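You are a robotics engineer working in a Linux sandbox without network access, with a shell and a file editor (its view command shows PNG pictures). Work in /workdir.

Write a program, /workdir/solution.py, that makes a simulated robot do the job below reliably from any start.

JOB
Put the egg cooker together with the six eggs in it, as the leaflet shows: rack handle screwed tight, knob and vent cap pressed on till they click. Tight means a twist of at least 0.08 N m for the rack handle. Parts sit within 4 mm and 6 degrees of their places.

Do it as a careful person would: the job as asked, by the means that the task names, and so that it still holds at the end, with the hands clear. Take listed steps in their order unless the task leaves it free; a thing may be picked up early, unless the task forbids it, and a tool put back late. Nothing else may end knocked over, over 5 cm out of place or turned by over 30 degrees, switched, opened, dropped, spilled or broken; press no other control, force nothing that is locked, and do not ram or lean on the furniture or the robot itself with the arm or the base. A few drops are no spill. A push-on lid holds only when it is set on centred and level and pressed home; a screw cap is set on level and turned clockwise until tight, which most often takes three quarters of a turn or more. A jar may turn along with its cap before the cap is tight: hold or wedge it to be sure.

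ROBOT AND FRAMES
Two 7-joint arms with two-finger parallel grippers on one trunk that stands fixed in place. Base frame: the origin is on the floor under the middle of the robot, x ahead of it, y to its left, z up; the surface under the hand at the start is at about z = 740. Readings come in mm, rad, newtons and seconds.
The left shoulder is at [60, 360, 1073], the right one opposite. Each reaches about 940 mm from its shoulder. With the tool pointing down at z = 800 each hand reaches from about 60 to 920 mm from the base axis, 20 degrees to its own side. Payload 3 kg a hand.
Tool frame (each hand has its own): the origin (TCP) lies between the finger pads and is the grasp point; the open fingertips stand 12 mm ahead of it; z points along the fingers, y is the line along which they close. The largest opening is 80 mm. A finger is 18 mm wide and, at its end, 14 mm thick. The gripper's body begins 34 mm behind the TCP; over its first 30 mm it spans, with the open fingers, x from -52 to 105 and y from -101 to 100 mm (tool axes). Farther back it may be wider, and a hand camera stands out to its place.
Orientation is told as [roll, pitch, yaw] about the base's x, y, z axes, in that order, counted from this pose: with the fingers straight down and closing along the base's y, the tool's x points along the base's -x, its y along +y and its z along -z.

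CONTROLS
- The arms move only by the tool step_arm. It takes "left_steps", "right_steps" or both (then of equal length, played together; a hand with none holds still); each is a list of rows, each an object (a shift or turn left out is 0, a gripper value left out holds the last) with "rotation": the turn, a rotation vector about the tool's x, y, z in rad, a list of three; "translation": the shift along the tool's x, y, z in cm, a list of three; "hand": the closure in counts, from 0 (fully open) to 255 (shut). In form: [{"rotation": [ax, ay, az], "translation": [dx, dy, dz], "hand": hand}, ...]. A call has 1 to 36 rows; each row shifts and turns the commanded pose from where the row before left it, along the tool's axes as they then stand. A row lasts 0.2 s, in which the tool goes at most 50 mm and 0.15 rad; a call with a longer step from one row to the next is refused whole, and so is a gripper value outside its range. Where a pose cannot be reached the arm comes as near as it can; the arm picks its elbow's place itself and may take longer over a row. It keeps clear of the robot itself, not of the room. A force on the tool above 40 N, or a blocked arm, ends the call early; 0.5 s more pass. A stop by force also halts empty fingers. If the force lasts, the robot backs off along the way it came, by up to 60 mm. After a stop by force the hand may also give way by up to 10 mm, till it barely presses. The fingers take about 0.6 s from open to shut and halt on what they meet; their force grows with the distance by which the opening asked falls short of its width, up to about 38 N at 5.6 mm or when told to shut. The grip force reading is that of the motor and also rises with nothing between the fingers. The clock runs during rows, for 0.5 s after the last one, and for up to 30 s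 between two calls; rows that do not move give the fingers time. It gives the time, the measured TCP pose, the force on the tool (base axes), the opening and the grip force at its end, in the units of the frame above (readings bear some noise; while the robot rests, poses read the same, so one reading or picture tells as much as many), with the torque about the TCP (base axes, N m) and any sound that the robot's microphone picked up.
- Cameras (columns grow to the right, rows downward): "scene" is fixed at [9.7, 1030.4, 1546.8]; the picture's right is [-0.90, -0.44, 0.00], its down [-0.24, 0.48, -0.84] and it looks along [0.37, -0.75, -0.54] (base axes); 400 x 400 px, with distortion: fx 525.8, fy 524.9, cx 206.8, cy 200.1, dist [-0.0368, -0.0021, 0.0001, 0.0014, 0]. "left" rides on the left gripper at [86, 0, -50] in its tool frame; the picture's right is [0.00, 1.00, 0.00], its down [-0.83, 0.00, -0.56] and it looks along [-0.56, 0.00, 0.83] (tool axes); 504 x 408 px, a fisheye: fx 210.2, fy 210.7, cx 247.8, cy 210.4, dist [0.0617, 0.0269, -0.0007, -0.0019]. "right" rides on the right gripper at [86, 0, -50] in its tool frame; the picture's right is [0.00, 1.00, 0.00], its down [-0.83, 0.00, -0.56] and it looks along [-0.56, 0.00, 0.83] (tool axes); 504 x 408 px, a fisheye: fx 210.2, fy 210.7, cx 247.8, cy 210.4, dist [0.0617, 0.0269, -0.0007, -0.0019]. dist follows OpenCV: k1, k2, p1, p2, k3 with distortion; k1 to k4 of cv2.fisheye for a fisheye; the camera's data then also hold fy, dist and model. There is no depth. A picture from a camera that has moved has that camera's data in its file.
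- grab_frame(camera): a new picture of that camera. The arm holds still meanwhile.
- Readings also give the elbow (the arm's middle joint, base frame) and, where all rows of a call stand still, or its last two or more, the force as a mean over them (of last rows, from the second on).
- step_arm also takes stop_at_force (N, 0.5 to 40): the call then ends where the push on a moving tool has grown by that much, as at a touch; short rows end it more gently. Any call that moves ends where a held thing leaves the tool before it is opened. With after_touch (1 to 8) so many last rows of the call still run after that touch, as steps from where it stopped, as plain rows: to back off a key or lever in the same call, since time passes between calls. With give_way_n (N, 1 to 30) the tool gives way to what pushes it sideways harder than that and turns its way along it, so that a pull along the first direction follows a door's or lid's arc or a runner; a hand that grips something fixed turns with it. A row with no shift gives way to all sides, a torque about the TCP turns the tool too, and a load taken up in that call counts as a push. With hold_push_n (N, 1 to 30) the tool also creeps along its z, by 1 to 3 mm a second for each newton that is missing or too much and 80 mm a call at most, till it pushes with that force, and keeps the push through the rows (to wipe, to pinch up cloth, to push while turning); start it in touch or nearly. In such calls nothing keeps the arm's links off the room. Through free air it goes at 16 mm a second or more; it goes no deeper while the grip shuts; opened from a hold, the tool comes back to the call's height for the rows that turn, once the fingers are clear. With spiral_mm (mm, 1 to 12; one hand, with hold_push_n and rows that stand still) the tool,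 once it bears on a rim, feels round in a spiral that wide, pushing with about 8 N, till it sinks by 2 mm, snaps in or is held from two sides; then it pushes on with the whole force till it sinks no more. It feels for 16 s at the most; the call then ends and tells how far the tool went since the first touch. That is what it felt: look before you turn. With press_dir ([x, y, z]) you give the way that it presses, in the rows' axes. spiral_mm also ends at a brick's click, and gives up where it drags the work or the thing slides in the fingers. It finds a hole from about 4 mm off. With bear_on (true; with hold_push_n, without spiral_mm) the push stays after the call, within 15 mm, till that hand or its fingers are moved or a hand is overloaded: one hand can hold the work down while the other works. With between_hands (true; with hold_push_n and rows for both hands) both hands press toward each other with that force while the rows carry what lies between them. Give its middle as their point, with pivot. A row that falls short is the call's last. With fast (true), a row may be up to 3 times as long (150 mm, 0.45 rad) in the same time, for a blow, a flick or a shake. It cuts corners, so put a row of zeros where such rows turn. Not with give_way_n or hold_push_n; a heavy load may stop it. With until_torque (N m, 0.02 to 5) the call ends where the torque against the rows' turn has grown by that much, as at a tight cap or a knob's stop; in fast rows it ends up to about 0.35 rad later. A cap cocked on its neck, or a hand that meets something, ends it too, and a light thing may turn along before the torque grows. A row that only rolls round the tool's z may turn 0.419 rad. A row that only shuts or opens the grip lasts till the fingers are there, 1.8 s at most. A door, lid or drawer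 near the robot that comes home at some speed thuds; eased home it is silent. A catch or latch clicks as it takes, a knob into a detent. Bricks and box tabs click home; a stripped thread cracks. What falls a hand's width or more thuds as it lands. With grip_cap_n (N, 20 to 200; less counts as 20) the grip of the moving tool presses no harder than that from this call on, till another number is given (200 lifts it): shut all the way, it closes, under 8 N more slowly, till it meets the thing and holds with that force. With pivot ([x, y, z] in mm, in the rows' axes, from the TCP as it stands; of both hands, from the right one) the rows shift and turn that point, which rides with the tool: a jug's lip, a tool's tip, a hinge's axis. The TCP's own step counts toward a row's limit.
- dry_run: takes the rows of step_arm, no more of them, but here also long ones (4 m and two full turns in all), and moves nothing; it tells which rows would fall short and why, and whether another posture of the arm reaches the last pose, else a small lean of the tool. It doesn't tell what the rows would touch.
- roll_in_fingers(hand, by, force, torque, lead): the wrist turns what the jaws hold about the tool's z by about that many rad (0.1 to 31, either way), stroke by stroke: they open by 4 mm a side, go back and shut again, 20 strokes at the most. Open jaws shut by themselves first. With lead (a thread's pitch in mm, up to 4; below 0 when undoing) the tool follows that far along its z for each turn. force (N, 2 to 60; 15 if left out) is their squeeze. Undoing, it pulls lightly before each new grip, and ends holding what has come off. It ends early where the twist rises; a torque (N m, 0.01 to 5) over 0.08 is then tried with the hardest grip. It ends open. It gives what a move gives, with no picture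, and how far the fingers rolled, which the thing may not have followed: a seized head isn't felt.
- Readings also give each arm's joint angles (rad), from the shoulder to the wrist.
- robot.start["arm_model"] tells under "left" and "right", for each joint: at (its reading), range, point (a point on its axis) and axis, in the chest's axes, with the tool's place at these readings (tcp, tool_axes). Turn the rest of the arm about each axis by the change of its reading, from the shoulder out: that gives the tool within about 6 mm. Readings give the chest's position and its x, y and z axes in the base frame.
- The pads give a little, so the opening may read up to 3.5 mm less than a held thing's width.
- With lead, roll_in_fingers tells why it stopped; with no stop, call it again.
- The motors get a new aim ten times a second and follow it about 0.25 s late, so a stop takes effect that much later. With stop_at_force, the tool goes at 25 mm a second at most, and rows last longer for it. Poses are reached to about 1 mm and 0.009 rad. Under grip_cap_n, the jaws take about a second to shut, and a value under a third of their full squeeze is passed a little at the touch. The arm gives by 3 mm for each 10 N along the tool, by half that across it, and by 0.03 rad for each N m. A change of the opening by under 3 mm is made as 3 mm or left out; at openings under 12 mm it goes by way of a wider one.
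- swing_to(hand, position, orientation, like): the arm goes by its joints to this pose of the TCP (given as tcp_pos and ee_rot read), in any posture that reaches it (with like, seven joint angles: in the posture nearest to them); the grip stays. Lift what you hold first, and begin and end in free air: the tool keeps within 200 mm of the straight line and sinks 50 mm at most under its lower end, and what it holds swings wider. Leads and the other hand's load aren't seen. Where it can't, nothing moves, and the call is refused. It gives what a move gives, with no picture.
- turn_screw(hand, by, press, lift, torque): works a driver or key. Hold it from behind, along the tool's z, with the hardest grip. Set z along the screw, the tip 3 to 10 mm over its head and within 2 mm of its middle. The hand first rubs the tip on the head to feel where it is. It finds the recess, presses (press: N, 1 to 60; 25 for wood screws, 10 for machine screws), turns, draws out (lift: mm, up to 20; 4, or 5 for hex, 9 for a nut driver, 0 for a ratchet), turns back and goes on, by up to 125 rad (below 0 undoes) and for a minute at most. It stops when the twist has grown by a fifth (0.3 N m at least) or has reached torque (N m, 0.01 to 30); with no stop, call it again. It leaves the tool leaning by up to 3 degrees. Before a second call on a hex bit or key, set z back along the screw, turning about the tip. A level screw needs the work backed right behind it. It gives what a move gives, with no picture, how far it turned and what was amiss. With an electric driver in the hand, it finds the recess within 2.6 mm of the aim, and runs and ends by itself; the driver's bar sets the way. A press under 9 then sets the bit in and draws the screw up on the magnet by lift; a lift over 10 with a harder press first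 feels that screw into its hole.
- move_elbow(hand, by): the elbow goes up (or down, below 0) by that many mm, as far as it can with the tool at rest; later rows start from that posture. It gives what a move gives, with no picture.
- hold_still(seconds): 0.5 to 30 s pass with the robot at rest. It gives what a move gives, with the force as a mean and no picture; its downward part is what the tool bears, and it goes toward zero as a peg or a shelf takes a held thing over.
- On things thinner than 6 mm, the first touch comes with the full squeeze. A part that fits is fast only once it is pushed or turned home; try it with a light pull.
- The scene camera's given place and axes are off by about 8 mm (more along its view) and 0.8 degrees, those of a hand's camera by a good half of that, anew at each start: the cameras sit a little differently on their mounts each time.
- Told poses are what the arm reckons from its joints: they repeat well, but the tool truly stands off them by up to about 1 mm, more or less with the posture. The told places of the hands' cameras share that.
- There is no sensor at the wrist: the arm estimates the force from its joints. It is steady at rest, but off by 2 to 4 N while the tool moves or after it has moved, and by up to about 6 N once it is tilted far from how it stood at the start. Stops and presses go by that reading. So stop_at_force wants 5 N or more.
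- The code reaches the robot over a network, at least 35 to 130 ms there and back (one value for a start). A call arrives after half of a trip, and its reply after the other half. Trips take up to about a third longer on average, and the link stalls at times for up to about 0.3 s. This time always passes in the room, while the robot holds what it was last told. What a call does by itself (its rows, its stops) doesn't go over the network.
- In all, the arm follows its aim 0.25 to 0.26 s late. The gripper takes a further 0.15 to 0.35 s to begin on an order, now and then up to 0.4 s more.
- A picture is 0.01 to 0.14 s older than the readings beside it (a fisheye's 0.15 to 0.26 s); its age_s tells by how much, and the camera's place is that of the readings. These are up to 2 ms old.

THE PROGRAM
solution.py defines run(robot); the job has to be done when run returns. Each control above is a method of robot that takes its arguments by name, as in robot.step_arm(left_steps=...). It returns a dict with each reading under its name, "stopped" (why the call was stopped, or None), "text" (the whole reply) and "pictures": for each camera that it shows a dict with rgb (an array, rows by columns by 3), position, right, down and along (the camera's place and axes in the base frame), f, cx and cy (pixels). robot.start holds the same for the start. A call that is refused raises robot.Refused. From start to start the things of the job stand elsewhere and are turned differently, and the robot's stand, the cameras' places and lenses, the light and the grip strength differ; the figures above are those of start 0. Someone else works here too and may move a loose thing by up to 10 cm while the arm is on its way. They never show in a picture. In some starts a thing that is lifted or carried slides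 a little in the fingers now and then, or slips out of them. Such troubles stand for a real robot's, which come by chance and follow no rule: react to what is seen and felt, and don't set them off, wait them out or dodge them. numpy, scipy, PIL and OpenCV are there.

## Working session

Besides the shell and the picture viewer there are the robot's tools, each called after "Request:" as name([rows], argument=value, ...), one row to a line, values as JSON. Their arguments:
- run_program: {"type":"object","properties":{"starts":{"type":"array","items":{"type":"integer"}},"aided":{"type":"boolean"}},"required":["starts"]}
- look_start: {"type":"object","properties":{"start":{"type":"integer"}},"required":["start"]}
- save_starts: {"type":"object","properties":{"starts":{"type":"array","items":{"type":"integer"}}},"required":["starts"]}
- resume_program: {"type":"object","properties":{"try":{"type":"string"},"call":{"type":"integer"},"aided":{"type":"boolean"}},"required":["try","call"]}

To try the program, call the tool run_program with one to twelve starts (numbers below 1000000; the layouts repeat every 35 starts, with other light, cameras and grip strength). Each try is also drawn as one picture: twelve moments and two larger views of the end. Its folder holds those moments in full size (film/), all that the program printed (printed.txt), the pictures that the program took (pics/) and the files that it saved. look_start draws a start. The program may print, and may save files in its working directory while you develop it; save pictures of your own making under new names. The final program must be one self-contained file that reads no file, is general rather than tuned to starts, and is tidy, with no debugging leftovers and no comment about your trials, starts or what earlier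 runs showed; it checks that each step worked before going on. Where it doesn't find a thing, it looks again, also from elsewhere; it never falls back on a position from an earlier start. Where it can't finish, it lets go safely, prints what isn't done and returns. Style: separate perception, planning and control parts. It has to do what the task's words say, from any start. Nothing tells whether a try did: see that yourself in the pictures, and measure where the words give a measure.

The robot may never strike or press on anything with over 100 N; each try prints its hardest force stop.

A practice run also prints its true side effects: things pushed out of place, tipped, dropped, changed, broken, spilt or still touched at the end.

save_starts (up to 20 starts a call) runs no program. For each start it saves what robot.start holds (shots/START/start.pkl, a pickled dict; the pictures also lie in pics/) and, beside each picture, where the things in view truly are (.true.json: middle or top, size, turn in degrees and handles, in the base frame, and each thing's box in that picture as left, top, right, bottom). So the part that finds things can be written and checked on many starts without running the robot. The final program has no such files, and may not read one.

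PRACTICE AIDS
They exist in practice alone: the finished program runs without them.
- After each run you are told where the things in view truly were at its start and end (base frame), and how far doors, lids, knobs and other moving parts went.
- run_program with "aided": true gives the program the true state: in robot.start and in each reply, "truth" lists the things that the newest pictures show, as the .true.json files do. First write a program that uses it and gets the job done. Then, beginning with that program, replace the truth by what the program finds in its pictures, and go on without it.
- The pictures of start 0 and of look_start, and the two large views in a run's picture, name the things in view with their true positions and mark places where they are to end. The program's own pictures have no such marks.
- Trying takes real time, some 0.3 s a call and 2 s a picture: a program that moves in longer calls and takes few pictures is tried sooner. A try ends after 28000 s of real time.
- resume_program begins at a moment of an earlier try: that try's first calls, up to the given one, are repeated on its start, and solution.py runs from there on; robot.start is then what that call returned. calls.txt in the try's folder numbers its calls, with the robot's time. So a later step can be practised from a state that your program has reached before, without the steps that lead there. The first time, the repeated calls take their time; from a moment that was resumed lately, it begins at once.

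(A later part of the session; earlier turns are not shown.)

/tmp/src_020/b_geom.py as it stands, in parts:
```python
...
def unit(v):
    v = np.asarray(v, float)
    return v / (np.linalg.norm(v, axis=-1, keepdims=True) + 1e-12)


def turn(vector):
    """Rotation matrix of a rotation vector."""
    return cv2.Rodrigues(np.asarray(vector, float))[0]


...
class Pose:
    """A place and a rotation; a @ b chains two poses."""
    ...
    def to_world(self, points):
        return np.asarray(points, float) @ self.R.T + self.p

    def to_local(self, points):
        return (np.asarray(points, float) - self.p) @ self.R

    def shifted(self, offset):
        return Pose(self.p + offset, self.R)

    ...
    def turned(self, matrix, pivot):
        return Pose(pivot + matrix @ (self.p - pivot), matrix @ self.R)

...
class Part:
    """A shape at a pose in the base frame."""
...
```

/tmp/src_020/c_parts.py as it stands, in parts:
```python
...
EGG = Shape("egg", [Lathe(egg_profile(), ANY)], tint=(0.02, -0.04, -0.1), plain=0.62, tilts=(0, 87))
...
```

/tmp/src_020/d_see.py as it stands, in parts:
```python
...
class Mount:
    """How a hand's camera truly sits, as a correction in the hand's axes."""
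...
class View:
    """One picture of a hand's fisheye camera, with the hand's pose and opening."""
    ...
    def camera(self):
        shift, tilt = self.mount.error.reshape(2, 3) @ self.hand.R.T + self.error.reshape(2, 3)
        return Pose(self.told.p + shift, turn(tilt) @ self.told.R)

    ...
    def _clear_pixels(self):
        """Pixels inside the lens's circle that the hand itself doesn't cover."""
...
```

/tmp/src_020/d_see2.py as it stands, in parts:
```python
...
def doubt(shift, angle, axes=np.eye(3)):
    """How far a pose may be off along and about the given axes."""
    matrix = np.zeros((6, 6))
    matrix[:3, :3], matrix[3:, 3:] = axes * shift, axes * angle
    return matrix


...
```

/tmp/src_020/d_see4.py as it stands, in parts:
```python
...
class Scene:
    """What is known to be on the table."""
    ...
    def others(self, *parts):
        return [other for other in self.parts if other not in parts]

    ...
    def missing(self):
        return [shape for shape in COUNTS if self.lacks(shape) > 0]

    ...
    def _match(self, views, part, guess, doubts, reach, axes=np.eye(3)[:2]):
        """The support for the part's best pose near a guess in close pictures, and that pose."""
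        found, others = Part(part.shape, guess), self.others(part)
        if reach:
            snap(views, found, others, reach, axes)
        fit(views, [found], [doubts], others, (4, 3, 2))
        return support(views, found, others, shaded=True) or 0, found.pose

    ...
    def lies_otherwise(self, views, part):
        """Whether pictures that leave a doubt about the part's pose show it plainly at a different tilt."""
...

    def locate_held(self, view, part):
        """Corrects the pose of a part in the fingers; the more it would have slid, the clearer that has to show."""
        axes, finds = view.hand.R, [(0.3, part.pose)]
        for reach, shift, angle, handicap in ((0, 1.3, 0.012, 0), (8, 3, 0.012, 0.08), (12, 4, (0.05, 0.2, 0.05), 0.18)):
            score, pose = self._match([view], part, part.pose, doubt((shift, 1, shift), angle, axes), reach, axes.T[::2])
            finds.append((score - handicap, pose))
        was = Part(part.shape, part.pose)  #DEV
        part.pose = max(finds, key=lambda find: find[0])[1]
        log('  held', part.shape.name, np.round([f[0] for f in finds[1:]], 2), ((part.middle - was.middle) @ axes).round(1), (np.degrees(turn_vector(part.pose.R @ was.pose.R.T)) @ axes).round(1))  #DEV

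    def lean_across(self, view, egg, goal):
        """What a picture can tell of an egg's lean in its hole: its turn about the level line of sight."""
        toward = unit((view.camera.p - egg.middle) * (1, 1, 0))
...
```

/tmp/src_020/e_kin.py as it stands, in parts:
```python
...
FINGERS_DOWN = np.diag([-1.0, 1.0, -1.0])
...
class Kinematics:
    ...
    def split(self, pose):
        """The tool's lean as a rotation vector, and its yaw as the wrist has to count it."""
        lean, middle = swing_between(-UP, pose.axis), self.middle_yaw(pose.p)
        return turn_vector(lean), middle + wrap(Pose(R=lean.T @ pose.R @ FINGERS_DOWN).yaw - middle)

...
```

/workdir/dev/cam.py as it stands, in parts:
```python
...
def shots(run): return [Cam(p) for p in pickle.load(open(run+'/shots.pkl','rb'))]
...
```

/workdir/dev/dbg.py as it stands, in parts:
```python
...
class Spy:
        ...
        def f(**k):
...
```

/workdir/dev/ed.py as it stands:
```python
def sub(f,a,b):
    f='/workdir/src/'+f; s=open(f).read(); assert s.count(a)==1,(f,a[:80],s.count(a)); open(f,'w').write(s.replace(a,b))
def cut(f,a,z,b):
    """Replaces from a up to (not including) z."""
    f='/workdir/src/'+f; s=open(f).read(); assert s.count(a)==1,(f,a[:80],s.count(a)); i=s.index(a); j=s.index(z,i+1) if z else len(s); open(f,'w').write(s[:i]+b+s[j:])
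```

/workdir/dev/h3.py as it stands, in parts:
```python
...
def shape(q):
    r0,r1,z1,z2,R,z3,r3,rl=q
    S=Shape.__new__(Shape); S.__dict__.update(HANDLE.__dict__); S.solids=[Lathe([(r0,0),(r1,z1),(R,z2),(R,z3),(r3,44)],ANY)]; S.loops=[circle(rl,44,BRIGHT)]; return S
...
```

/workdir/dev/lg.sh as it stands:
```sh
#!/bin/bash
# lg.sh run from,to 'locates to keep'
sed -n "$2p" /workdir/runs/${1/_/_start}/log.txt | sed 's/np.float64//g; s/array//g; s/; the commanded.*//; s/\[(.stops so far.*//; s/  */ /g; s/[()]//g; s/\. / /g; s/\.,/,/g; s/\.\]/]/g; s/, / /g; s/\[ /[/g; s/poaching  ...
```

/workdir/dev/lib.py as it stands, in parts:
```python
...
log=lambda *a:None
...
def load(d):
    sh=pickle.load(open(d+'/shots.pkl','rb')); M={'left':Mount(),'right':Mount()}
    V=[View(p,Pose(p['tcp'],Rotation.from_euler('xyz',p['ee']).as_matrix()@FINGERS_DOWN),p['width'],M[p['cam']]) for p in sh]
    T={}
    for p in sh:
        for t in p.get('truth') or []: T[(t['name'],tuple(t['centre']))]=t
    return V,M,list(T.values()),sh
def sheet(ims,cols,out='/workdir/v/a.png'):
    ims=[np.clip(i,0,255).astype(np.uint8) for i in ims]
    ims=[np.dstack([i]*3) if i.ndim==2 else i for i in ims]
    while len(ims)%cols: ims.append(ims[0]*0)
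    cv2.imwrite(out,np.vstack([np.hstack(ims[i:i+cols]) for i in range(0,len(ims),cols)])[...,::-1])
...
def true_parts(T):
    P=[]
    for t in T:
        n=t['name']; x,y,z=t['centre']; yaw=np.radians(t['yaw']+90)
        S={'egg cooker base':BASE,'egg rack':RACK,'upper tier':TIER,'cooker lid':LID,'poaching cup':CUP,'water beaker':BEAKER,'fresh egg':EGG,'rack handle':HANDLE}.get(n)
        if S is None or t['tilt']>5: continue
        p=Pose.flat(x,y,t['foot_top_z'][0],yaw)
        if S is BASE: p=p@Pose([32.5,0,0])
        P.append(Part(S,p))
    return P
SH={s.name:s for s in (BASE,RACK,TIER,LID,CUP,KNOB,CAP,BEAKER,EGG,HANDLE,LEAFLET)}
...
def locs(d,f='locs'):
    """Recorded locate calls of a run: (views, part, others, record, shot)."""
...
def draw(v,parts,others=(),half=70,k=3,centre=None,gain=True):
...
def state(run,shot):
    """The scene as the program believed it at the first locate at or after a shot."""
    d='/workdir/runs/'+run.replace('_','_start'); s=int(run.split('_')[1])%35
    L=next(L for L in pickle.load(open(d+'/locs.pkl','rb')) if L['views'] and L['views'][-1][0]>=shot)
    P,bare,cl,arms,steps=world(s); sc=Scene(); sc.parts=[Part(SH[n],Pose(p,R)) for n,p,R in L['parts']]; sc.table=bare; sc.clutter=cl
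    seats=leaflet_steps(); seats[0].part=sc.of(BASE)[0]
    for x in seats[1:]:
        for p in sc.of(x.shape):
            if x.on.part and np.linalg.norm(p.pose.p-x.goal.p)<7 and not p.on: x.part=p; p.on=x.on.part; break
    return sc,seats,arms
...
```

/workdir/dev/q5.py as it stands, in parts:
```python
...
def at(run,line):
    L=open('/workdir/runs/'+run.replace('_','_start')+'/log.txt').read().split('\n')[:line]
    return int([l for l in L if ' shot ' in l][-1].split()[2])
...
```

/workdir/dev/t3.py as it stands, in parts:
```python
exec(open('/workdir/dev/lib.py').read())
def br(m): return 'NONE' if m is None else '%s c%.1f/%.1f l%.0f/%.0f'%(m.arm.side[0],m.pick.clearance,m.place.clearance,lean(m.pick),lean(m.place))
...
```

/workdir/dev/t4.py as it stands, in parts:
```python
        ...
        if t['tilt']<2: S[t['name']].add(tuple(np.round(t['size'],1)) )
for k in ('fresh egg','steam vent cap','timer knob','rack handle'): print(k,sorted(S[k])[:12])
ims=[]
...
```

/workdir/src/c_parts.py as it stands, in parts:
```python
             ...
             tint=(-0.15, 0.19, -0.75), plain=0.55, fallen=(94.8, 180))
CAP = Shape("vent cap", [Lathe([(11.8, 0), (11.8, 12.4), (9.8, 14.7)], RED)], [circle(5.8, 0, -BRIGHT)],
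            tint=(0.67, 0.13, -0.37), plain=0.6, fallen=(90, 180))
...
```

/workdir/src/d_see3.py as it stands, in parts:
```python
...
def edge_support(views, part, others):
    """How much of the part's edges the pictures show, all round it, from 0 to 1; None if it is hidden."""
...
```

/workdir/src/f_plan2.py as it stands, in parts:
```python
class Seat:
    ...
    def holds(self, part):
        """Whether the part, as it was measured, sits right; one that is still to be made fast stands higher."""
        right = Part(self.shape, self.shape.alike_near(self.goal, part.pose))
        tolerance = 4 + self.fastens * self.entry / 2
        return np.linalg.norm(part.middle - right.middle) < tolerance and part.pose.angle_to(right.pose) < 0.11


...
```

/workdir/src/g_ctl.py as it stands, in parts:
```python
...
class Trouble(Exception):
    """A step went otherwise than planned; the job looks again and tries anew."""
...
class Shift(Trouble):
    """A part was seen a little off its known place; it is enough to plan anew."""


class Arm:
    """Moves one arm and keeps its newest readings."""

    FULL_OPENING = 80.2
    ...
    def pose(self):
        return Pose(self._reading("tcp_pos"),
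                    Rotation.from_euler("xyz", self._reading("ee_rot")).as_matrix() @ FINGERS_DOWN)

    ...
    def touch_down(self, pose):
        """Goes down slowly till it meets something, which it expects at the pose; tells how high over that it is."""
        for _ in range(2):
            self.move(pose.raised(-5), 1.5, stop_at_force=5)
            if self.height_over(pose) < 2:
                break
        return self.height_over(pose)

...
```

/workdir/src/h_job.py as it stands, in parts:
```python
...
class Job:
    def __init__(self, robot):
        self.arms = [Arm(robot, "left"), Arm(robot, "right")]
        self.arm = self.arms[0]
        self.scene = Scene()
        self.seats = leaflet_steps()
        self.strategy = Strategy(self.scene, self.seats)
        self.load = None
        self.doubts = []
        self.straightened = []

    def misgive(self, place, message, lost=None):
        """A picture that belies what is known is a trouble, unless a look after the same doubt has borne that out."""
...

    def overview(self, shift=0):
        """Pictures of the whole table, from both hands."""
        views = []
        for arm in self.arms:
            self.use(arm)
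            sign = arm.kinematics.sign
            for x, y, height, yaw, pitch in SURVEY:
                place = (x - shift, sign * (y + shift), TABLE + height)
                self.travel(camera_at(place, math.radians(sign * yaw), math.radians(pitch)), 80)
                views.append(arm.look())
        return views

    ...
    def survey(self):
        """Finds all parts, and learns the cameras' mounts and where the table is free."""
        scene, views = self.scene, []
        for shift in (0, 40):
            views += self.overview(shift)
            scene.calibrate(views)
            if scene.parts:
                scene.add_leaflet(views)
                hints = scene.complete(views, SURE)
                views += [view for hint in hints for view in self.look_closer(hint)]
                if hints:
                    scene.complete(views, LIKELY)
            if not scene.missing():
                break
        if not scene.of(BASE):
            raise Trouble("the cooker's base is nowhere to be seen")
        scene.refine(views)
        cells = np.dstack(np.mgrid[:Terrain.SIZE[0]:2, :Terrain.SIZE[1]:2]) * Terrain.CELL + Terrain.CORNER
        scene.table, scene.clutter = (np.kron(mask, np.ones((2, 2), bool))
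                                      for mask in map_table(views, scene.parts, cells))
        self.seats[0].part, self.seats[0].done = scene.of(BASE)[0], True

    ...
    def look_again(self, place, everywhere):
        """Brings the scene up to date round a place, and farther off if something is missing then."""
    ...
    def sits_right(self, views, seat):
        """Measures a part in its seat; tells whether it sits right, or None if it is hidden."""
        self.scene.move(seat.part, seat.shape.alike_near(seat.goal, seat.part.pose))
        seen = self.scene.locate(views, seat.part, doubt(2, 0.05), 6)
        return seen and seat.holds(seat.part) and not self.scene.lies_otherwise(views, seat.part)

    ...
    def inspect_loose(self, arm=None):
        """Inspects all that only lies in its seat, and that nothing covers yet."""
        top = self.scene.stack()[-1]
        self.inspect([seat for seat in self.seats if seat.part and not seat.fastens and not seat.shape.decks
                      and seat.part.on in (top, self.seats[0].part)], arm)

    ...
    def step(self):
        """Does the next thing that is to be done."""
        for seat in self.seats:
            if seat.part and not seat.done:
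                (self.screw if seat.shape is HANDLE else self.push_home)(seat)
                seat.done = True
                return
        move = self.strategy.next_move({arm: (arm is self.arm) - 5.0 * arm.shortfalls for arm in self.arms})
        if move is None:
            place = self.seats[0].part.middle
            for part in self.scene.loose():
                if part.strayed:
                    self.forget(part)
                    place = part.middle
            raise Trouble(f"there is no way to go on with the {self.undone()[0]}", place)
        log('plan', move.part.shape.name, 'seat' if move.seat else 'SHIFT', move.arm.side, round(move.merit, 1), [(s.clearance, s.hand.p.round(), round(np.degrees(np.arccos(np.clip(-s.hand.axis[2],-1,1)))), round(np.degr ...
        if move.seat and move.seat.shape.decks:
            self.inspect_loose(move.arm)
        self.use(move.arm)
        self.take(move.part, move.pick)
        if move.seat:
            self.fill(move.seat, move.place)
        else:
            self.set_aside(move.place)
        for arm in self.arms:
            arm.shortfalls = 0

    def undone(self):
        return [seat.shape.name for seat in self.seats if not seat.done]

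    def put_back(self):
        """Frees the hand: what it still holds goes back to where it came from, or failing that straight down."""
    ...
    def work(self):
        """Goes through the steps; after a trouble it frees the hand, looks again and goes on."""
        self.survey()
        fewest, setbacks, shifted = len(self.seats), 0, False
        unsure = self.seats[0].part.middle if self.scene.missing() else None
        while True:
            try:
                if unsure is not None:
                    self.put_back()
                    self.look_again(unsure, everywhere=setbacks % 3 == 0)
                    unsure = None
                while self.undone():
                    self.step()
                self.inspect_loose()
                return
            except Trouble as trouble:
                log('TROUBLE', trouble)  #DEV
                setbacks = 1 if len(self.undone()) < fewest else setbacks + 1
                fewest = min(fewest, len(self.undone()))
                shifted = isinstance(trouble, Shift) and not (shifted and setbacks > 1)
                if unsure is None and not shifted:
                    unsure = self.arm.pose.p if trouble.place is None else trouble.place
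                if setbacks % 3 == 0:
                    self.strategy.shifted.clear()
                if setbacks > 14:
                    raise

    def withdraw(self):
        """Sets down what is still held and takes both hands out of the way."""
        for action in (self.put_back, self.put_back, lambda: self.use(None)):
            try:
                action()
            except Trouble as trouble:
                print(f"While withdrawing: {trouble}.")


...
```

View /workdir/v/a.png

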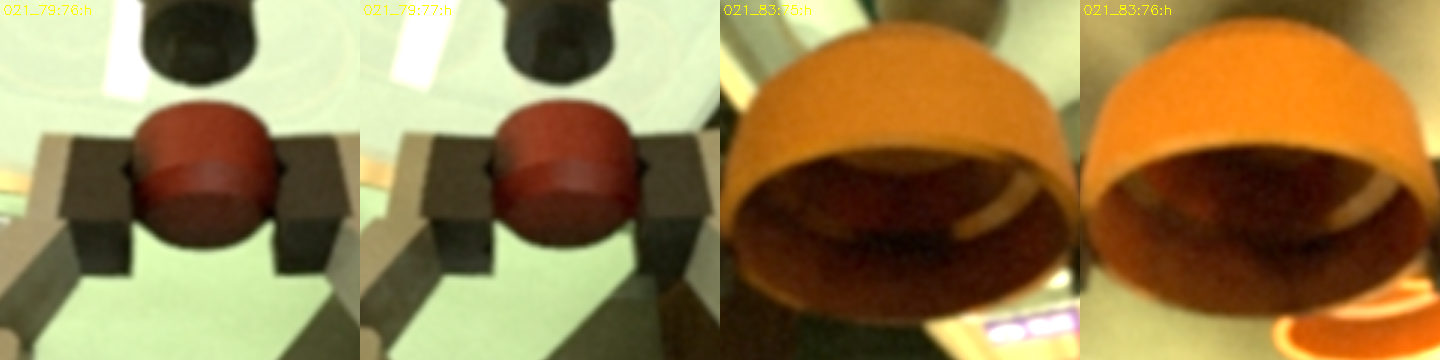

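```bash
cd /workdir && cat > dev/held.py <<'EOF'
exec(open('/workdir/dev/lib.py').read())
import re
TN={'egg':'fresh egg','vent cap':'steam vent cap','rack':'egg rack','lid':'cooker lid'}
out=[]
for d in sorted(glob.glob('/workdir/runs/019_*')+glob.glob('/workdir/runs/02[01]_*')):
    sh=pickle.load(open(d+'/shots.pkl','rb')); Ls={}
    for L in pickle.load(open(d+'/locs.pkl','rb')):
        if len(L['views'])==1: Ls.setdefault(L['views'][0][0],L)
    for l in open(d+'/log.txt'):
        if ' shot ' in l: n=int(l.split()[2])
        m=re.match(r'>\s+held (.*?) \[',l)
        if not m or n not in Ls: continue
        a=[np.array(x.split(),float) for x in re.findall(r'\[([^\]]*)\]',l)]; p=sh[n]; H=Pose(p['tcp'],Rotation.from_euler('xyz',p['ee']).as_matrix()@FINGERS_DOWN)
        P=[Part(SH[x],Pose(q,R)) for x,q,R in Ls[n]['parts']]; part=min((q for q in P if q.shape.name==m[1]),key=lambda q:np.linalg.norm(q.middle-H.p))
        T=[t for t in p['truth'] or [] if t['name']==TN.get(m[1],m[1]) and np.linalg.norm(t['centre']-part.middle)<25]
        est=H.to_local(part.middle); true=H.to_local(T[0]['centre']) if T else None
        before=Part(part.shape,part.pose.turned(turn(H.R@np.radians(a[2])).T,part.middle).shifted(-H.R@a[1]))
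        out.append(dict(d=d,n=n,name=m[1],est=est,before=est-a[1],true=true,pose=before.pose,L=Ls[n],i=P.index(part),tilt=T[0]['tilt'] if T else None))
pickle.dump([{**o,'pose':(o['pose'].p,o['pose'].R)} for o in out],open('/tmp/held.pkl','wb'))
for name in SH:
    O=[o for o in out if o['name']==name and o['true'] is not None]
    if not O: continue
    b=np.array([o['true']-o['before'] for o in O]); e=np.array([o['true']-o['est'] for o in O])
    print(name,len(O),'of',sum(o['name']==name for o in out),'true-before med',np.median(b,0),'mad',1.5*np.median(abs(b-np.median(b,0)),0),'true-est med',np.median(e,0),'mad',1.5*np.median(abs(e-np.median(e,0)),0))
    for o,x,y in zip(O,b-np.median(b,0),e-np.median(e,0)):
        if max(np.linalg.norm(x),np.linalg.norm(y))>3: print('    ',o['d'][14:],o['n'],'slid',x.round(1),'left error',y.round(1),'tilt',o['tilt'])
EOF
OMP_NUM_THREADS=1 python3 dev/held.py | sed 's/  */ /g'
```

```text
rack 29 of 29 true-before med [ 0.33 0.01 -0.19] mad [0.47 0.33 0.55] true-est med [ 0.42 -0.16 0. ] mad [0.5 0.49 0.54]
upper tier 19 of 19 true-before med [-0.38 -0.03 0.57] mad [0.89 0.36 0.5 ] true-est med [-0.57 -0.07 0.54] mad [1.16 0.64 0.46]
lid 19 of 19 true-before med [ 0.73 -0.03 -0.56] mad [0.65 0.51 0.42] true-est med [ 0.35 -0.12 -0.37] mad [0.32 0.65 0.73]
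poaching cup 77 of 77 true-before med [ 0.01 -0.08 0.2 ] mad [0.88 0.46 0.52] true-est med [ 0.07 -0.06 0.47] mad [0.77 0.83 0.6 ]
 019_start2 86 slid [ 3.8 2.8 -4.1] left error [ 3.8 2.8 -4.4] tilt 34
 021_start77 71 slid [ 2.4 -0.1 0.5] left error [ 2.2 -2. -0.5] tilt 0
 021_start82 65 slid [ 2.3 -0. -0.8] left error [ 3. -0. -1.7] tilt 0
 021_start83 75 slid [-1.9 0.2 -5.3] left error [-1.3 -1.6 -0.3] tilt 1
water beaker 29 of 29 true-before med [ 0.06 -0.06 -0.03] mad [1.05 0.5 0.4 ] true-est med [-0.15 -0.13 0.34] mad [0.41 0.55 0.74]
 019_start16 17 slid [ 0.3 -0.1 -0.1] left error [-2.3 -0.4 2.1] tilt 0
egg 156 of 156 true-before med [ 0.13 -0.06 -0.29] mad [1.15 0.39 0.79] true-est med [ 0.39 -0.14 0.06] mad [0.93 0.65 0.59]
 019_start1 52 slid [ 2.7 1.3 -0.8] left error [ 0.5 0.4 -0.3] tilt 2
 019_start6 53 slid [ 0.4 0.6 -0.2] left error [ 4. 0.9 -1.1] tilt 17
 019_start6 60 slid [ 0.1 -0.6 4.4] left error [ 0.9 -0.1 5.3] tilt 142
 019_start6 61 slid [ 1.1 -0. 5.7] left error [ 1.4 -0.1 5. ] tilt 142
 019_start6 62 slid [ 1.6 -0.5 4.8] left error [ 4. -0.5 2.5] tilt 138
 020_start49 67 slid [ 8.5 0.2 13.5] left error [-1. 0.3 5.2] tilt 35
 020_start49 68 slid [-1.3 0.4 6. ] left error [-2.5 0.1 1.2] tilt 28
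 021_start83 41 slid [-4.6 0.5 9.1] left error [-0.4 1.3 0.1] tilt 8
rack handle 27 of 27 true-before med [-0.14 0.09 -0.16] mad [1.53 0.32 0.59] true-est med [-0.34 -0.02 0.1 ] mad [1.25 0.77 0.66]
 019_start16 28 slid [-3. 0. 0.7] left error [-1.9 0.5 0.3] tilt 2
 021_start77 34 slid [ 1.2 0.2 -0.7] left error [2.6 0.9 1.5] tilt 1
```

```bash
cd /workdir && cat > /tmp/e12.py <<'EOF'
exec(open('/workdir/dev/ed.py').read())
sub('d_see4.py','''        for reach, shift, angle, handicap in ((0, 1.3, 0.012, 0), (8, 3, 0.012, 0.08), (12, 4, (0.05, 0.2, 0.05), 0.18)):
            score, pose = self._match([view], part, part.pose, doubt((shift, 1, shift), angle, axes), reach, axes.T[::2])
''','''        for reach, shift, angle, handicap in ((0, 1.3, 0.012, 0), (3, 1.5, 0.012, 0.05), (8, 3, 0.012, 0.1),
                                              (12, 4, (0.05, 0.2, 0.05), 0.18)):
            doubts = doubt((shift, 1, shift), angle, axes)
            score, pose = self._match([view], part, part.pose, doubts, reach, axes.T[::2])
''')
sub('h_job.py','''        return seen and seat.holds(seat.part) and not self.scene.lies_otherwise(views, seat.part)''','''        return seen and seat.holds(seat.part) and not (seat.shape is EGG and self.scene.lies_otherwise(views, seat.part))''')
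EOF
python3 /tmp/e12.py; cat > dev/held2.py <<'EOF'
exec(open('/workdir/dev/lib.py').read())
O=pickle.load(open('/tmp/held.pkl','rb')); k=int(sys.argv[1]); R=[]
for d in sorted({o['d'] for o in O})[k::2]:
    V,M,T,sh=load(d)
    for o in O:
        if o['d']!=d: continue
        i,e,t=o['L']['views'][0]; v=V[i]; v.mount=Mount(); v.mount.error=e; v.mount.table_tint=t; v.clear=v._clear_pixels()
        sc=Scene(); sc.parts=[Part(SH[n],Pose(p,R_)) for n,p,R_ in o['L']['parts']]; p=sc.parts[o['i']]; p.pose=Pose(*o['pose'])
        sc.locate_held(v,p); o['new']=v.hand.to_local(p.middle); R.append(o)
pickle.dump(R,open('/tmp/held%d.pkl'%k,'wb'))
EOF
export OMP_NUM_THREADS=1; python3 dev/held2.py 0 & python3 dev/held2.py 1; wait; cat > /tmp/m.py <<'EOF'
import pickle,numpy as np
np.set_printoptions(precision=1,suppress=True)
O=pickle.load(open('/tmp/held0.pkl','rb'))+pickle.load(open('/tmp/held1.pkl','rb'))
for o in O:
    if np.linalg.norm(o['new']-o['est'])>1.5: print(o['d'][14:],o['n'],o['name'],'old',o['est']-o['before'],'new',o['new']-o['before'],'true',None if o['true'] is None else o['true']-o['before'])
print(len(O))
EOF
python3 /tmp/m.py | sed 's/  */ /g'
```

```text
Still running in the background as job /tmp/bash_jobs.1000/4f6b0345393c (pid 10153).bash: 10159 Killed                     python3 dev/held2.py 1
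```

```bash
cd /workdir && kill -- -$(cat /tmp/bash_jobs.1000/4f6b0345393c/pid); sleep 1; free -g | head -2; df -h /workdir | tail -1; python3 - <<'EOF'
s=open('/workdir/dev/held2.py').read()
s=s.replace("V,M,T,sh=load(d)","sh=pickle.load(open(d+'/shots.pkl','rb'))")
s=s.replace("v=V[i]; v.mount=Mount(); v.mount.error=e; v.mount.table_tint=t; v.clear=v._clear_pixels()","q=sh[i]; m=Mount(); m.error=e; m.table_tint=t; v=View(q,Pose(q['tcp'],Rotation.from_euler('xyz',q['ee']).as_matrix()@FINGERS_DOWN),q['width'],m)")
open('/workdir/dev/held2.py','w').write(s)
EOF
export OMP_NUM_THREADS=1; time (timeout 560 python3 dev/held2.py 0 & timeout 560 python3 dev/held2.py 1; wait);  python3 /tmp/m.py | sed 's/  */ /g'
```

```text
               total        used        free      shared  buff/cache   available
Mem:               3           0           3           0           0           3
/dev/vda        252G  9.0G   73G  12% /
real	0m33.915s
user	1m1.389s
sys	0m1.856s
```

```bash
cd /workdir && ls -la /tmp/held?.pkl; cat > /tmp/m.py <<'EOF'
import pickle,numpy as np
np.set_printoptions(precision=1,suppress=True)
O=pickle.load(open('/tmp/held0.pkl','rb'))+pickle.load(open('/tmp/held1.pkl','rb'))
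for o in O:
    if np.linalg.norm(o['new']-o['est'])>1.5: print(o['d'][14:],o['n'],o['name'],'old',o['est']-o['before'],'new',o['new']-o['before'],'true',None if o['true'] is None else o['true']-o['before'])
print(len(O))
EOF
python3 /tmp/m.py | sed 's/  */ /g'; grep -n "3, 1.5" src/d_see4.py | head -2
```

```text
-rw-r--r-- 1 agent agent 541715 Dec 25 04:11 /tmp/held0.pkl
-rw-r--r-- 1 agent agent 467610 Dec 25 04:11 /tmp/held1.pkl
019_start0 29 timer knob old [-5.5 -0.1 4.3] new [-1.7 0.8 1.3] true None
019_start0 31 timer knob old [ 5.2 0.3 -7.3] new [ 3.2 0.4 -6.1] true None
019_start16 17 water beaker old [ 2.8 0.4 -2.5] new [ 0.3 0.5 -0. ] true [ 0.4 -0.1 -0.1]
019_start21 22 rack handle old [-1.8 -0.8 -0.1] new [ 1.9 -1.4 -4. ] true [-2.1 -1. -0.2]
021_start79 77 vent cap old [ 5.5 0.1 -5. ] new [ 3.9 -0.1 -3.7] true None
019_start6 62 egg old [-2.7 0.1 1.9] new [-1.2 0.3 0.3] true [ 1.7 -0.5 4.5]
430
120:        for reach, shift, angle, handicap in ((0, 1.3, 0.012, 0), (3, 1.5, 0.012, 0.05), (8, 3, 0.012, 0.1),
```

```bash
cd /workdir && cat > /tmp/m.py <<'EOF'
exec(open('/workdir/dev/lib.py').read())
O=pickle.load(open('/tmp/held.pkl','rb')); ims=[]
for run,n in (('021_start79',76),('019_start0',29),('019_start21',22)):
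    o=next(o for o in O if o['d'].endswith(run) and o['n']==n); sh=pickle.load(open(o['d']+'/shots.pkl','rb'))
    i,e,t=o['L']['views'][0]; q=sh[i]; m=Mount(); m.error=e; m.table_tint=t; v=View(q,Pose(q['tcp'],Rotation.from_euler('xyz',q['ee']).as_matrix()@FINGERS_DOWN),q['width'],m)
    sc=Scene(); sc.parts=[Part(SH[n],Pose(p,R_)) for n,p,R_ in o['L']['parts']]; p=sc.parts[o['i']]; p.pose=Pose(*o['pose']); axes=v.hand.R
    for reach, shift, angle in ((0, 1.3, 0.012), (3, 1.5, 0.012), (8, 3, 0.012),(12, 4, (0.05, 0.2, 0.05))):
        s,pose=sc._match([v],p,p.pose,doubt((shift,1,shift),angle,axes),reach,axes.T[::2]); f=Part(p.shape,pose)
        print(run,round(s,2),((f.middle-p.middle)@axes).round(1),round(edge_support([v],f,sc.others(p)),2)); ims.append(draw(v,[f],sc.others(p),half=50,k=3,centre=p.middle))
sheet(ims,4)
EOF
python3 /tmp/m.py && sed -n '/^class EdgeMatch/,$p' src/d_see.py
```

```text
021_start79 0.43 [-0.8  0.7  0.3] 0.49
021_start79 0.39 [-1.6  0.7  1. ] 0.44
021_start79 0.64 [-7.3  0.9  6.4] 0.7
021_start79 0.59 [-5.9  0.9  5.5] 0.65
019_start0 0.7 [-1.7  0.8  1.3] 0.73
019_start0 0.73 [-3.2  0.5  2.5] 0.76
019_start0 0.79 [-5.7 -0.2  4.5] 0.8
019_start0 0.82 [-7.8 -0.3  6.1] 0.84
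019_start21 0.39 [-1.8 -0.5  0.5] 0.41
019_start21 0.44 [-1.4 -0.8 -1.2] 0.46
019_start21 0.53 [ 1.9 -1.4 -4. ] 0.55
019_start21 0.54 [-2.  -0.9  0.4] 0.57
class EdgeMatch:
    """A part's edges in one view, each paired with the picture's nearest fitting edge."""

    def __init__(self, view, part, others, span):
        self.view, self.part = view, part
        pose = part.pose
        local, tangents, normals, cues = part.shape.edges(pose.to_local(view.camera.p))
        self.index = np.flatnonzero(view.sees(pose.to_world(local), [part, *others])) if len(local) else []
        self.local, self.count = local[self.index], len(self.index)
        if not self.count:
            return
        points = pose.to_world(self.local)
        pixels = view.project(points)
        slopes = np.stack([view.project(points + 0.1 * e) - pixels for e in np.eye(3)], -1) / 0.1
        along = np.einsum("nij,nj->ni", slopes, tangents[self.index] @ pose.R.T)
        outward = np.einsum("nij,nj->ni", slopes, normals[self.index] @ pose.R.T)
        self.across = unit(along)[:, ::-1] * (1, -1)
        self.across *= np.where(np.sum(self.across * outward, 1) < 0, -1, 1)[:, None]
        self.slope = np.einsum("ni,nij->nj", self.across, slopes)
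        self.pixels, self.slopes, self.cues = pixels, slopes, cues[self.index]
        offset, self.strength = self._search(pixels, unit(along), self.cues, span)
        self.found = pixels + offset[:, None] * self.across
        # Points closer together than the picture can resolve count for less.
        self.share = np.clip(np.linalg.norm(along, axis=1) * 3.5 / 4, 0.15, 1)

    def _search(self, pixels, along, cues, span):
        offsets = np.arange(-math.ceil(2 * span) - 3, math.ceil(2 * span) + 4) / 2
        line = pixels[:, None] + offsets[:, None] * self.across[:, None]
        colours = sum(self.view.sample(line + k * along[:, None]) for k in (-1.0, 0.0, 1.0)) / 3
        inner, outer = colours[:, :-4], colours[:, 4:]
        step = np.linalg.norm(inner - outer, axis=2)
        ratio = np.log((inner + 12) / (outer + 12))
        cued = np.where(cues.any(1)[:, None], np.einsum("nsc,nc->ns", ratio, cues), np.linalg.norm(ratio, axis=2))
        peak = (step[:, 1:-1] >= step[:, :-2]) & (step[:, 1:-1] >= step[:, 2:])
        strength = np.where(peak, np.clip(cued[:, 1:-1], 0, None), 0)
        best = np.argmax(np.sqrt(strength) * np.exp(-0.5 * (offsets[3:-3] / span) ** 2), axis=1)
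        rows = np.arange(len(best))
        before, at, after = (step[rows, best + k] for k in range(3))
        fine = np.clip(0.25 * (before - after) / np.minimum(before - 2 * at + after, -1e-6), -0.25, 0.25)
        strength = strength[rows, best]
        strength[self.view.sample(line[rows, best + 3], self.view.clear) < 0.99] = 0
        return offsets[3:-3][best] + fine, strength

    def votes(self, shifts, width=1):
        """How much edge the picture shows within width pixels of the part's edges, for each of several shifts."""
        pixels = self.pixels + np.einsum("nij,sj->sni", self.slopes, shifts)
        inner, outer = (self.view.sample(pixels + k * self.across) for k in (-width, width))
        ratio = np.log((inner + 12) / (outer + 12))
        cued = np.where(self.cues.any(1), np.sum(ratio * self.cues, 2), np.linalg.norm(ratio, axis=2)).clip(0)
        return cued / (cued + 0.1) * (self.view.sample(pixels, self.view.clear) > 0.99) @ self.share

    def misses(self):
        """How far each found edge lies from the part's edge, in pixels."""
        return np.sum((self.found - self.view.project(self.part.pose.to_world(self.local))) * self.across, 1)

    def weights(self, tolerance):
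        trust = np.clip((self.strength - 0.03) / 0.12, 0, 1)
        return self.share * trust / (1 + (self.misses() / tolerance) ** 2) ** 2

    def motion_slopes(self, pivot):
        """Change of the edges' pixel places with a shift of the part and a turn about pivot."""
        return np.hstack([self.slope, np.cross(self.part.pose.to_world(self.local) - pivot, self.slope)])
```

View /workdir/v/a.png

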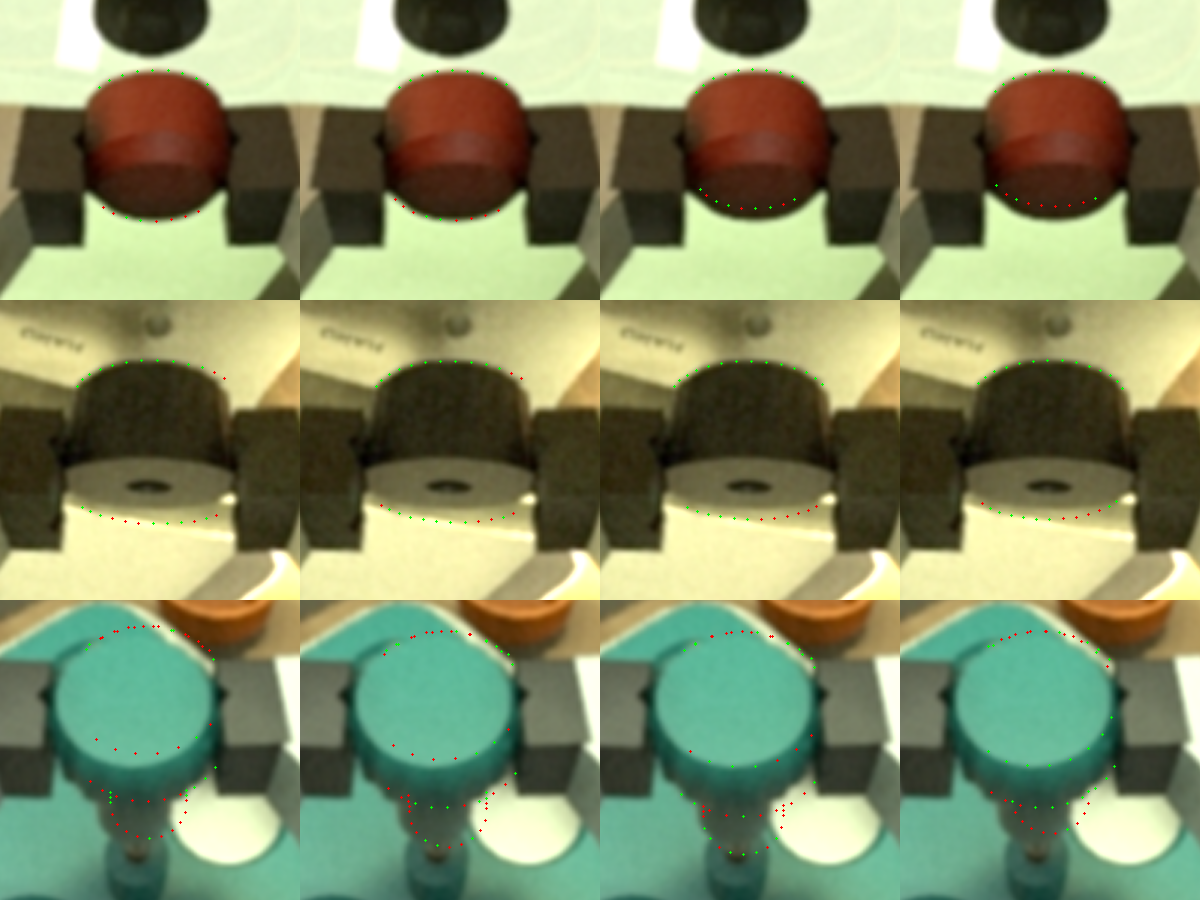

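```bash
cd /workdir && cat > /tmp/e13.py <<'EOF'
exec(open('/workdir/dev/ed.py').read())
cut('d_see4.py','    def locate_held','        was = Part','''    def locate_held(self, view, part):
        """Corrects the pose of a part in the fingers.

        The more it would have slid, the clearer that has to show; most of all along the line of sight.
        """
        axes, sight, finds = view.hand.R, unit(part.middle - view.camera.p), [(0.3, part.pose)]
        for reach, shift, angle, handicap in ((0, 1.3, 0.012, 0), (8, 3, 0.012, 0.06), (12, 4, (0.05, 0.2, 0.05), 0.12)):
            doubts = doubt((shift, 1, shift), angle, axes)
            score, pose = self._match([view], part, part.pose, doubts, reach, axes.T[::2])
            depth = abs((pose.to_world(part.shape.middle) - part.middle) @ sight)
            finds.append((score - handicap - 0.025 * max(0, depth - 2), pose))
''')
sub('h_job.py','''        return seen and seat.holds(seat.part) and not (seat.shape is EGG and self.scene.lies_otherwise(views, seat.part))''','''        toppled = seen and seat.shape is EGG and self.scene.lies_otherwise(views, seat.part)
        return seen and seat.holds(seat.part) and not toppled''')
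EOF
python3 /tmp/e13.py; export OMP_NUM_THREADS=1; (timeout 560 python3 dev/held2.py 0 & timeout 560 python3 dev/held2.py 1; wait); cat > /tmp/m.py <<'EOF'
import pickle,numpy as np
np.set_printoptions(precision=1,suppress=True)
O=pickle.load(open('/tmp/held0.pkl','rb'))+pickle.load(open('/tmp/held1.pkl','rb'))
for o in O:
    if np.linalg.norm(o['new']-o['est'])>1.5: print(o['d'][14:],o['n'],o['name'],'old',o['est']-o['before'],'new',o['new']-o['before'],'true',None if o['true'] is None else o['true']-o['before'])
print(len(O))
EOF
python3 /tmp/m.py | sed 's/  */ /g'
```

```text
019_start0 29 timer knob old [-5.5 -0.1 4.3] new [-1.7 0.8 1.3] true None
019_start0 31 timer knob old [ 5.2 0.3 -7.3] new [ 1.1 0.4 -4.3] true None
019_start16 17 water beaker old [ 2.8 0.4 -2.5] new [ 0.3 0.5 -0. ] true [ 0.4 -0.1 -0.1]
019_start21 22 rack handle old [-1.8 -0.8 -0.1] new [ 1.9 -1.4 -4. ] true [-2.1 -1. -0.2]
021_start79 76 vent cap old [-7.1 0.9 6.2] new [-0.8 0.7 0.3] true None
019_start6 53 egg old [-3.9 -0.2 0.6] new [-0.8 -0.3 -1. ] true [ 0.5 0.5 -0.4]
019_start6 62 egg old [-2.7 0.1 1.9] new [ 2.6 0.6 -0.2] true [ 1.7 -0.5 4.5]
430
```

```bash
cd /workdir && cat > /tmp/e14.py <<'EOF'
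exec(open('/workdir/dev/ed.py').read())
sub('d_see4.py','(8, 3, 0.012, 0.06), (12, 4, (0.05, 0.2, 0.05), 0.12))','(8, 3, 0.012, 0.1), (12, 4, (0.05, 0.2, 0.05), 0.16))')
EOF
python3 /tmp/e14.py; export OMP_NUM_THREADS=1; (timeout 560 python3 dev/held2.py 0 & timeout 560 python3 dev/held2.py 1; wait); python3 /tmp/m.py | sed 's/  */ /g'; for s in 81 83 87; do n=$(grep -n "TROUBLE" runs/021_start$s/log.txt | head -1 | cut -d: -f1); echo "== $s"; sed -n "$((n-1))p" runs/021_start$s/log.txt | cut -c1-90;  dev/lg.sh 021_$s $((n)),$((n+75)) 'zzz' 120 | head -9; done
```

```text
019_start0 29 timer knob old [-5.5 -0.1 4.3] new [-1.7 0.8 1.3] true None
019_start0 31 timer knob old [ 5.2 0.3 -7.3] new [ 1.1 0.4 -4.3] true None
019_start16 17 water beaker old [ 2.8 0.4 -2.5] new [ 0.3 0.5 -0. ] true [ 0.4 -0.1 -0.1]
021_start79 76 vent cap old [-7.1 0.9 6.2] new [-0.8 0.7 0.3] true None
021_start79 77 vent cap old [ 5.5 0.1 -5. ] new [ 1.2 -0.3 -1.1] true None
019_start6 53 egg old [-3.9 -0.2 0.6] new [-0.8 -0.3 -1. ] true [ 0.5 0.5 -0.4]
019_start6 62 egg old [-2.7 0.1 1.9] new [ 2.6 0.6 -0.2] true [ 1.7 -0.5 4.5]
430
== 81
#119 step l 29  t328.2 [434.9, -223.3, 799.0] [-1.5, 8.2, -13.2] F [-2.2, -0.4, -0.4] w 23
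 T! stopped in row 7 left hand: the held thing left the tool
[31][32] guesses egg [0.87 [419 -205 768] 5 0.3 [426 -253 762] 12 0.17 [542 -420 776] 3 0.12 [586 -344 776] 65]
[33-36] ENDS [8480 -5734] [0.17 0.92 -0.36]
 EXAMINED egg 0.69 [419 -205 768] [418.5 -203.9 762.4] 111
 plan egg seat right 19.2 [4.5 [546 -178 776] 10 43 4.5 [544 42 817] 10 211]
[37-39] SEATED egg True [-0.4 0.5 0.43] 1.5 q3 0.843
[40] plan egg seat right 24.8 [6.0 [478 -246 776] 0 12 12.0 [615 -18 818] 0 81]
[41][42]== 83
#119 step r 17  t328.4 [609.4, -260.5, 811.0] [0.1, 10.0, 32.1] F [-1.5, -0.8, -0.2] w 28.
 T! stopped in row 8 right hand: the held thing left the tool
[30][31] guesses egg [1.17 [604 -257 762] 85 0.23 [724 -249 766] 23 0.15 [683 -245 765] 79]
[32-35] ENDS [16476 -16296] [0.64 0.77 0.1 ]
 EXAMINED egg 0.68 [604 -257 762] [604 -257.2 761.7] 84
 plan egg seat right 19.8 [6.0 [524 -393 777] 10 36 3.0 [615 -110 817] 10 31]
[36-38] SEATED egg True [0.8 -0 0.23] 1.8 q3 0.279
[39] plan egg seat right 20.0 [6.0 [519 -455 777] 10 -9 4.5 [544 -110 818] 10 211]
[40][41] replanned 4.5
[42]== 87
#290 step r 26  t665.4 [554.5, -188.8, 829.4] [-0.4, 0.1, -0.7] F [0.7, -2.8, 0.0] w 0.0 g
 T! stopped in row 7 right hand: the held thing left the tool
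[72][73] guesses lid [0.56 [590 -203 788] 4 0.16 [499 -232 773] 2]
[74-77] EXAMINED lid 0.4 [590 -203 788] [589.1 -203.5 788.4] 6
[78-81] EXAMINED lid 0.1 [499 -232 773] [501.7 -246.4 763.6] 24
[82-91] guesses lid [0.66 [588 -204 787] 8]
 plan lid seat right 27.9 [18.0 [592 -203 813] 6 -1 18.0 [526 52 939] 0 0]
[92][93] OTHERWISE water beaker 0.44 0.62 163
[94-96]
```

```bash
cd /workdir && cat > /tmp/e15.py <<'EOF'
exec(open('/workdir/dev/ed.py').read())
sub('g_ctl.py','''    """A part was seen a little off its known place; it is enough to plan anew."""
''','''    """A part was seen a little off its known place; it is enough to plan anew."""


class DeadEnd(Trouble):
    """The part whose turn it is can't be found or can't be got at."""
''')
sub('h_job.py','raise Trouble(f"there is no way to go on','raise DeadEnd(f"there is no way to go on')
cut('h_job.py','        fewest, setbacks, shifted =','    def withdraw','''        fewest, setbacks = len(self.seats), []  # the kinds of the troubles since the work last got further
        unsure = self.seats[0].part.middle if self.scene.missing() else None
        while True:
            try:
                if unsure is not None:
                    self.put_back()
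                    self.look_again(unsure, everywhere=len(setbacks) % 4 == 0)
                    unsure = None
                while self.undone():
                    self.step()
                self.inspect_loose()
                return
            except Trouble as trouble:
                log('TROUBLE', trouble)  #DEV
                if len(self.undone()) < fewest:
                    fewest, setbacks = len(self.undone()), []
                setbacks.append(type(trouble))
                if len(setbacks) > 16 or setbacks.count(DeadEnd) > 3:
                    raise
                if unsure is None and not (isinstance(trouble, Shift) and setbacks.count(Shift) % 2):
                    unsure = self.arm.pose.p if trouble.place is None else trouble.place
                if not isinstance(trouble, Shift):
                    self.strategy.shifted.clear()

''')
sub('h_job.py','''    def overview(self, shift=0):
        """Pictures of the whole table, from both hands."""
        views = []
''','''    def overview(self):
        """Pictures of the whole table, from both hands; each time from places a little apart from the last."""
        views, shift = [], next(self.survey_shifts)
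''')
sub('h_job.py','''        for shift in (0, 40):
            views += self.overview(shift)
''','''        for _ in range(2):
            views += self.overview()
''')
sub('h_job.py','''        self.straightened = []
''','''        self.straightened = []
        self.survey_shifts = itertools.cycle((0, 40, 20))
''')
EOF
python3 /tmp/e15.py; cat > dev/inj_cfg.py <<'EOF'

SALT=2; SPARE=(); MOST=4; RATE={None:0.3,'egg':0.0,'poaching cup':0.4,'rack':0.1,'water beaker':0.2,'timer knob':0.2,'rack handle':0.2,'vent cap':0.4}
EOF
dev/mk.sh dev/inj_cfg.py dev/inj.py dev/dbg.py
```

```text
(no output)
```

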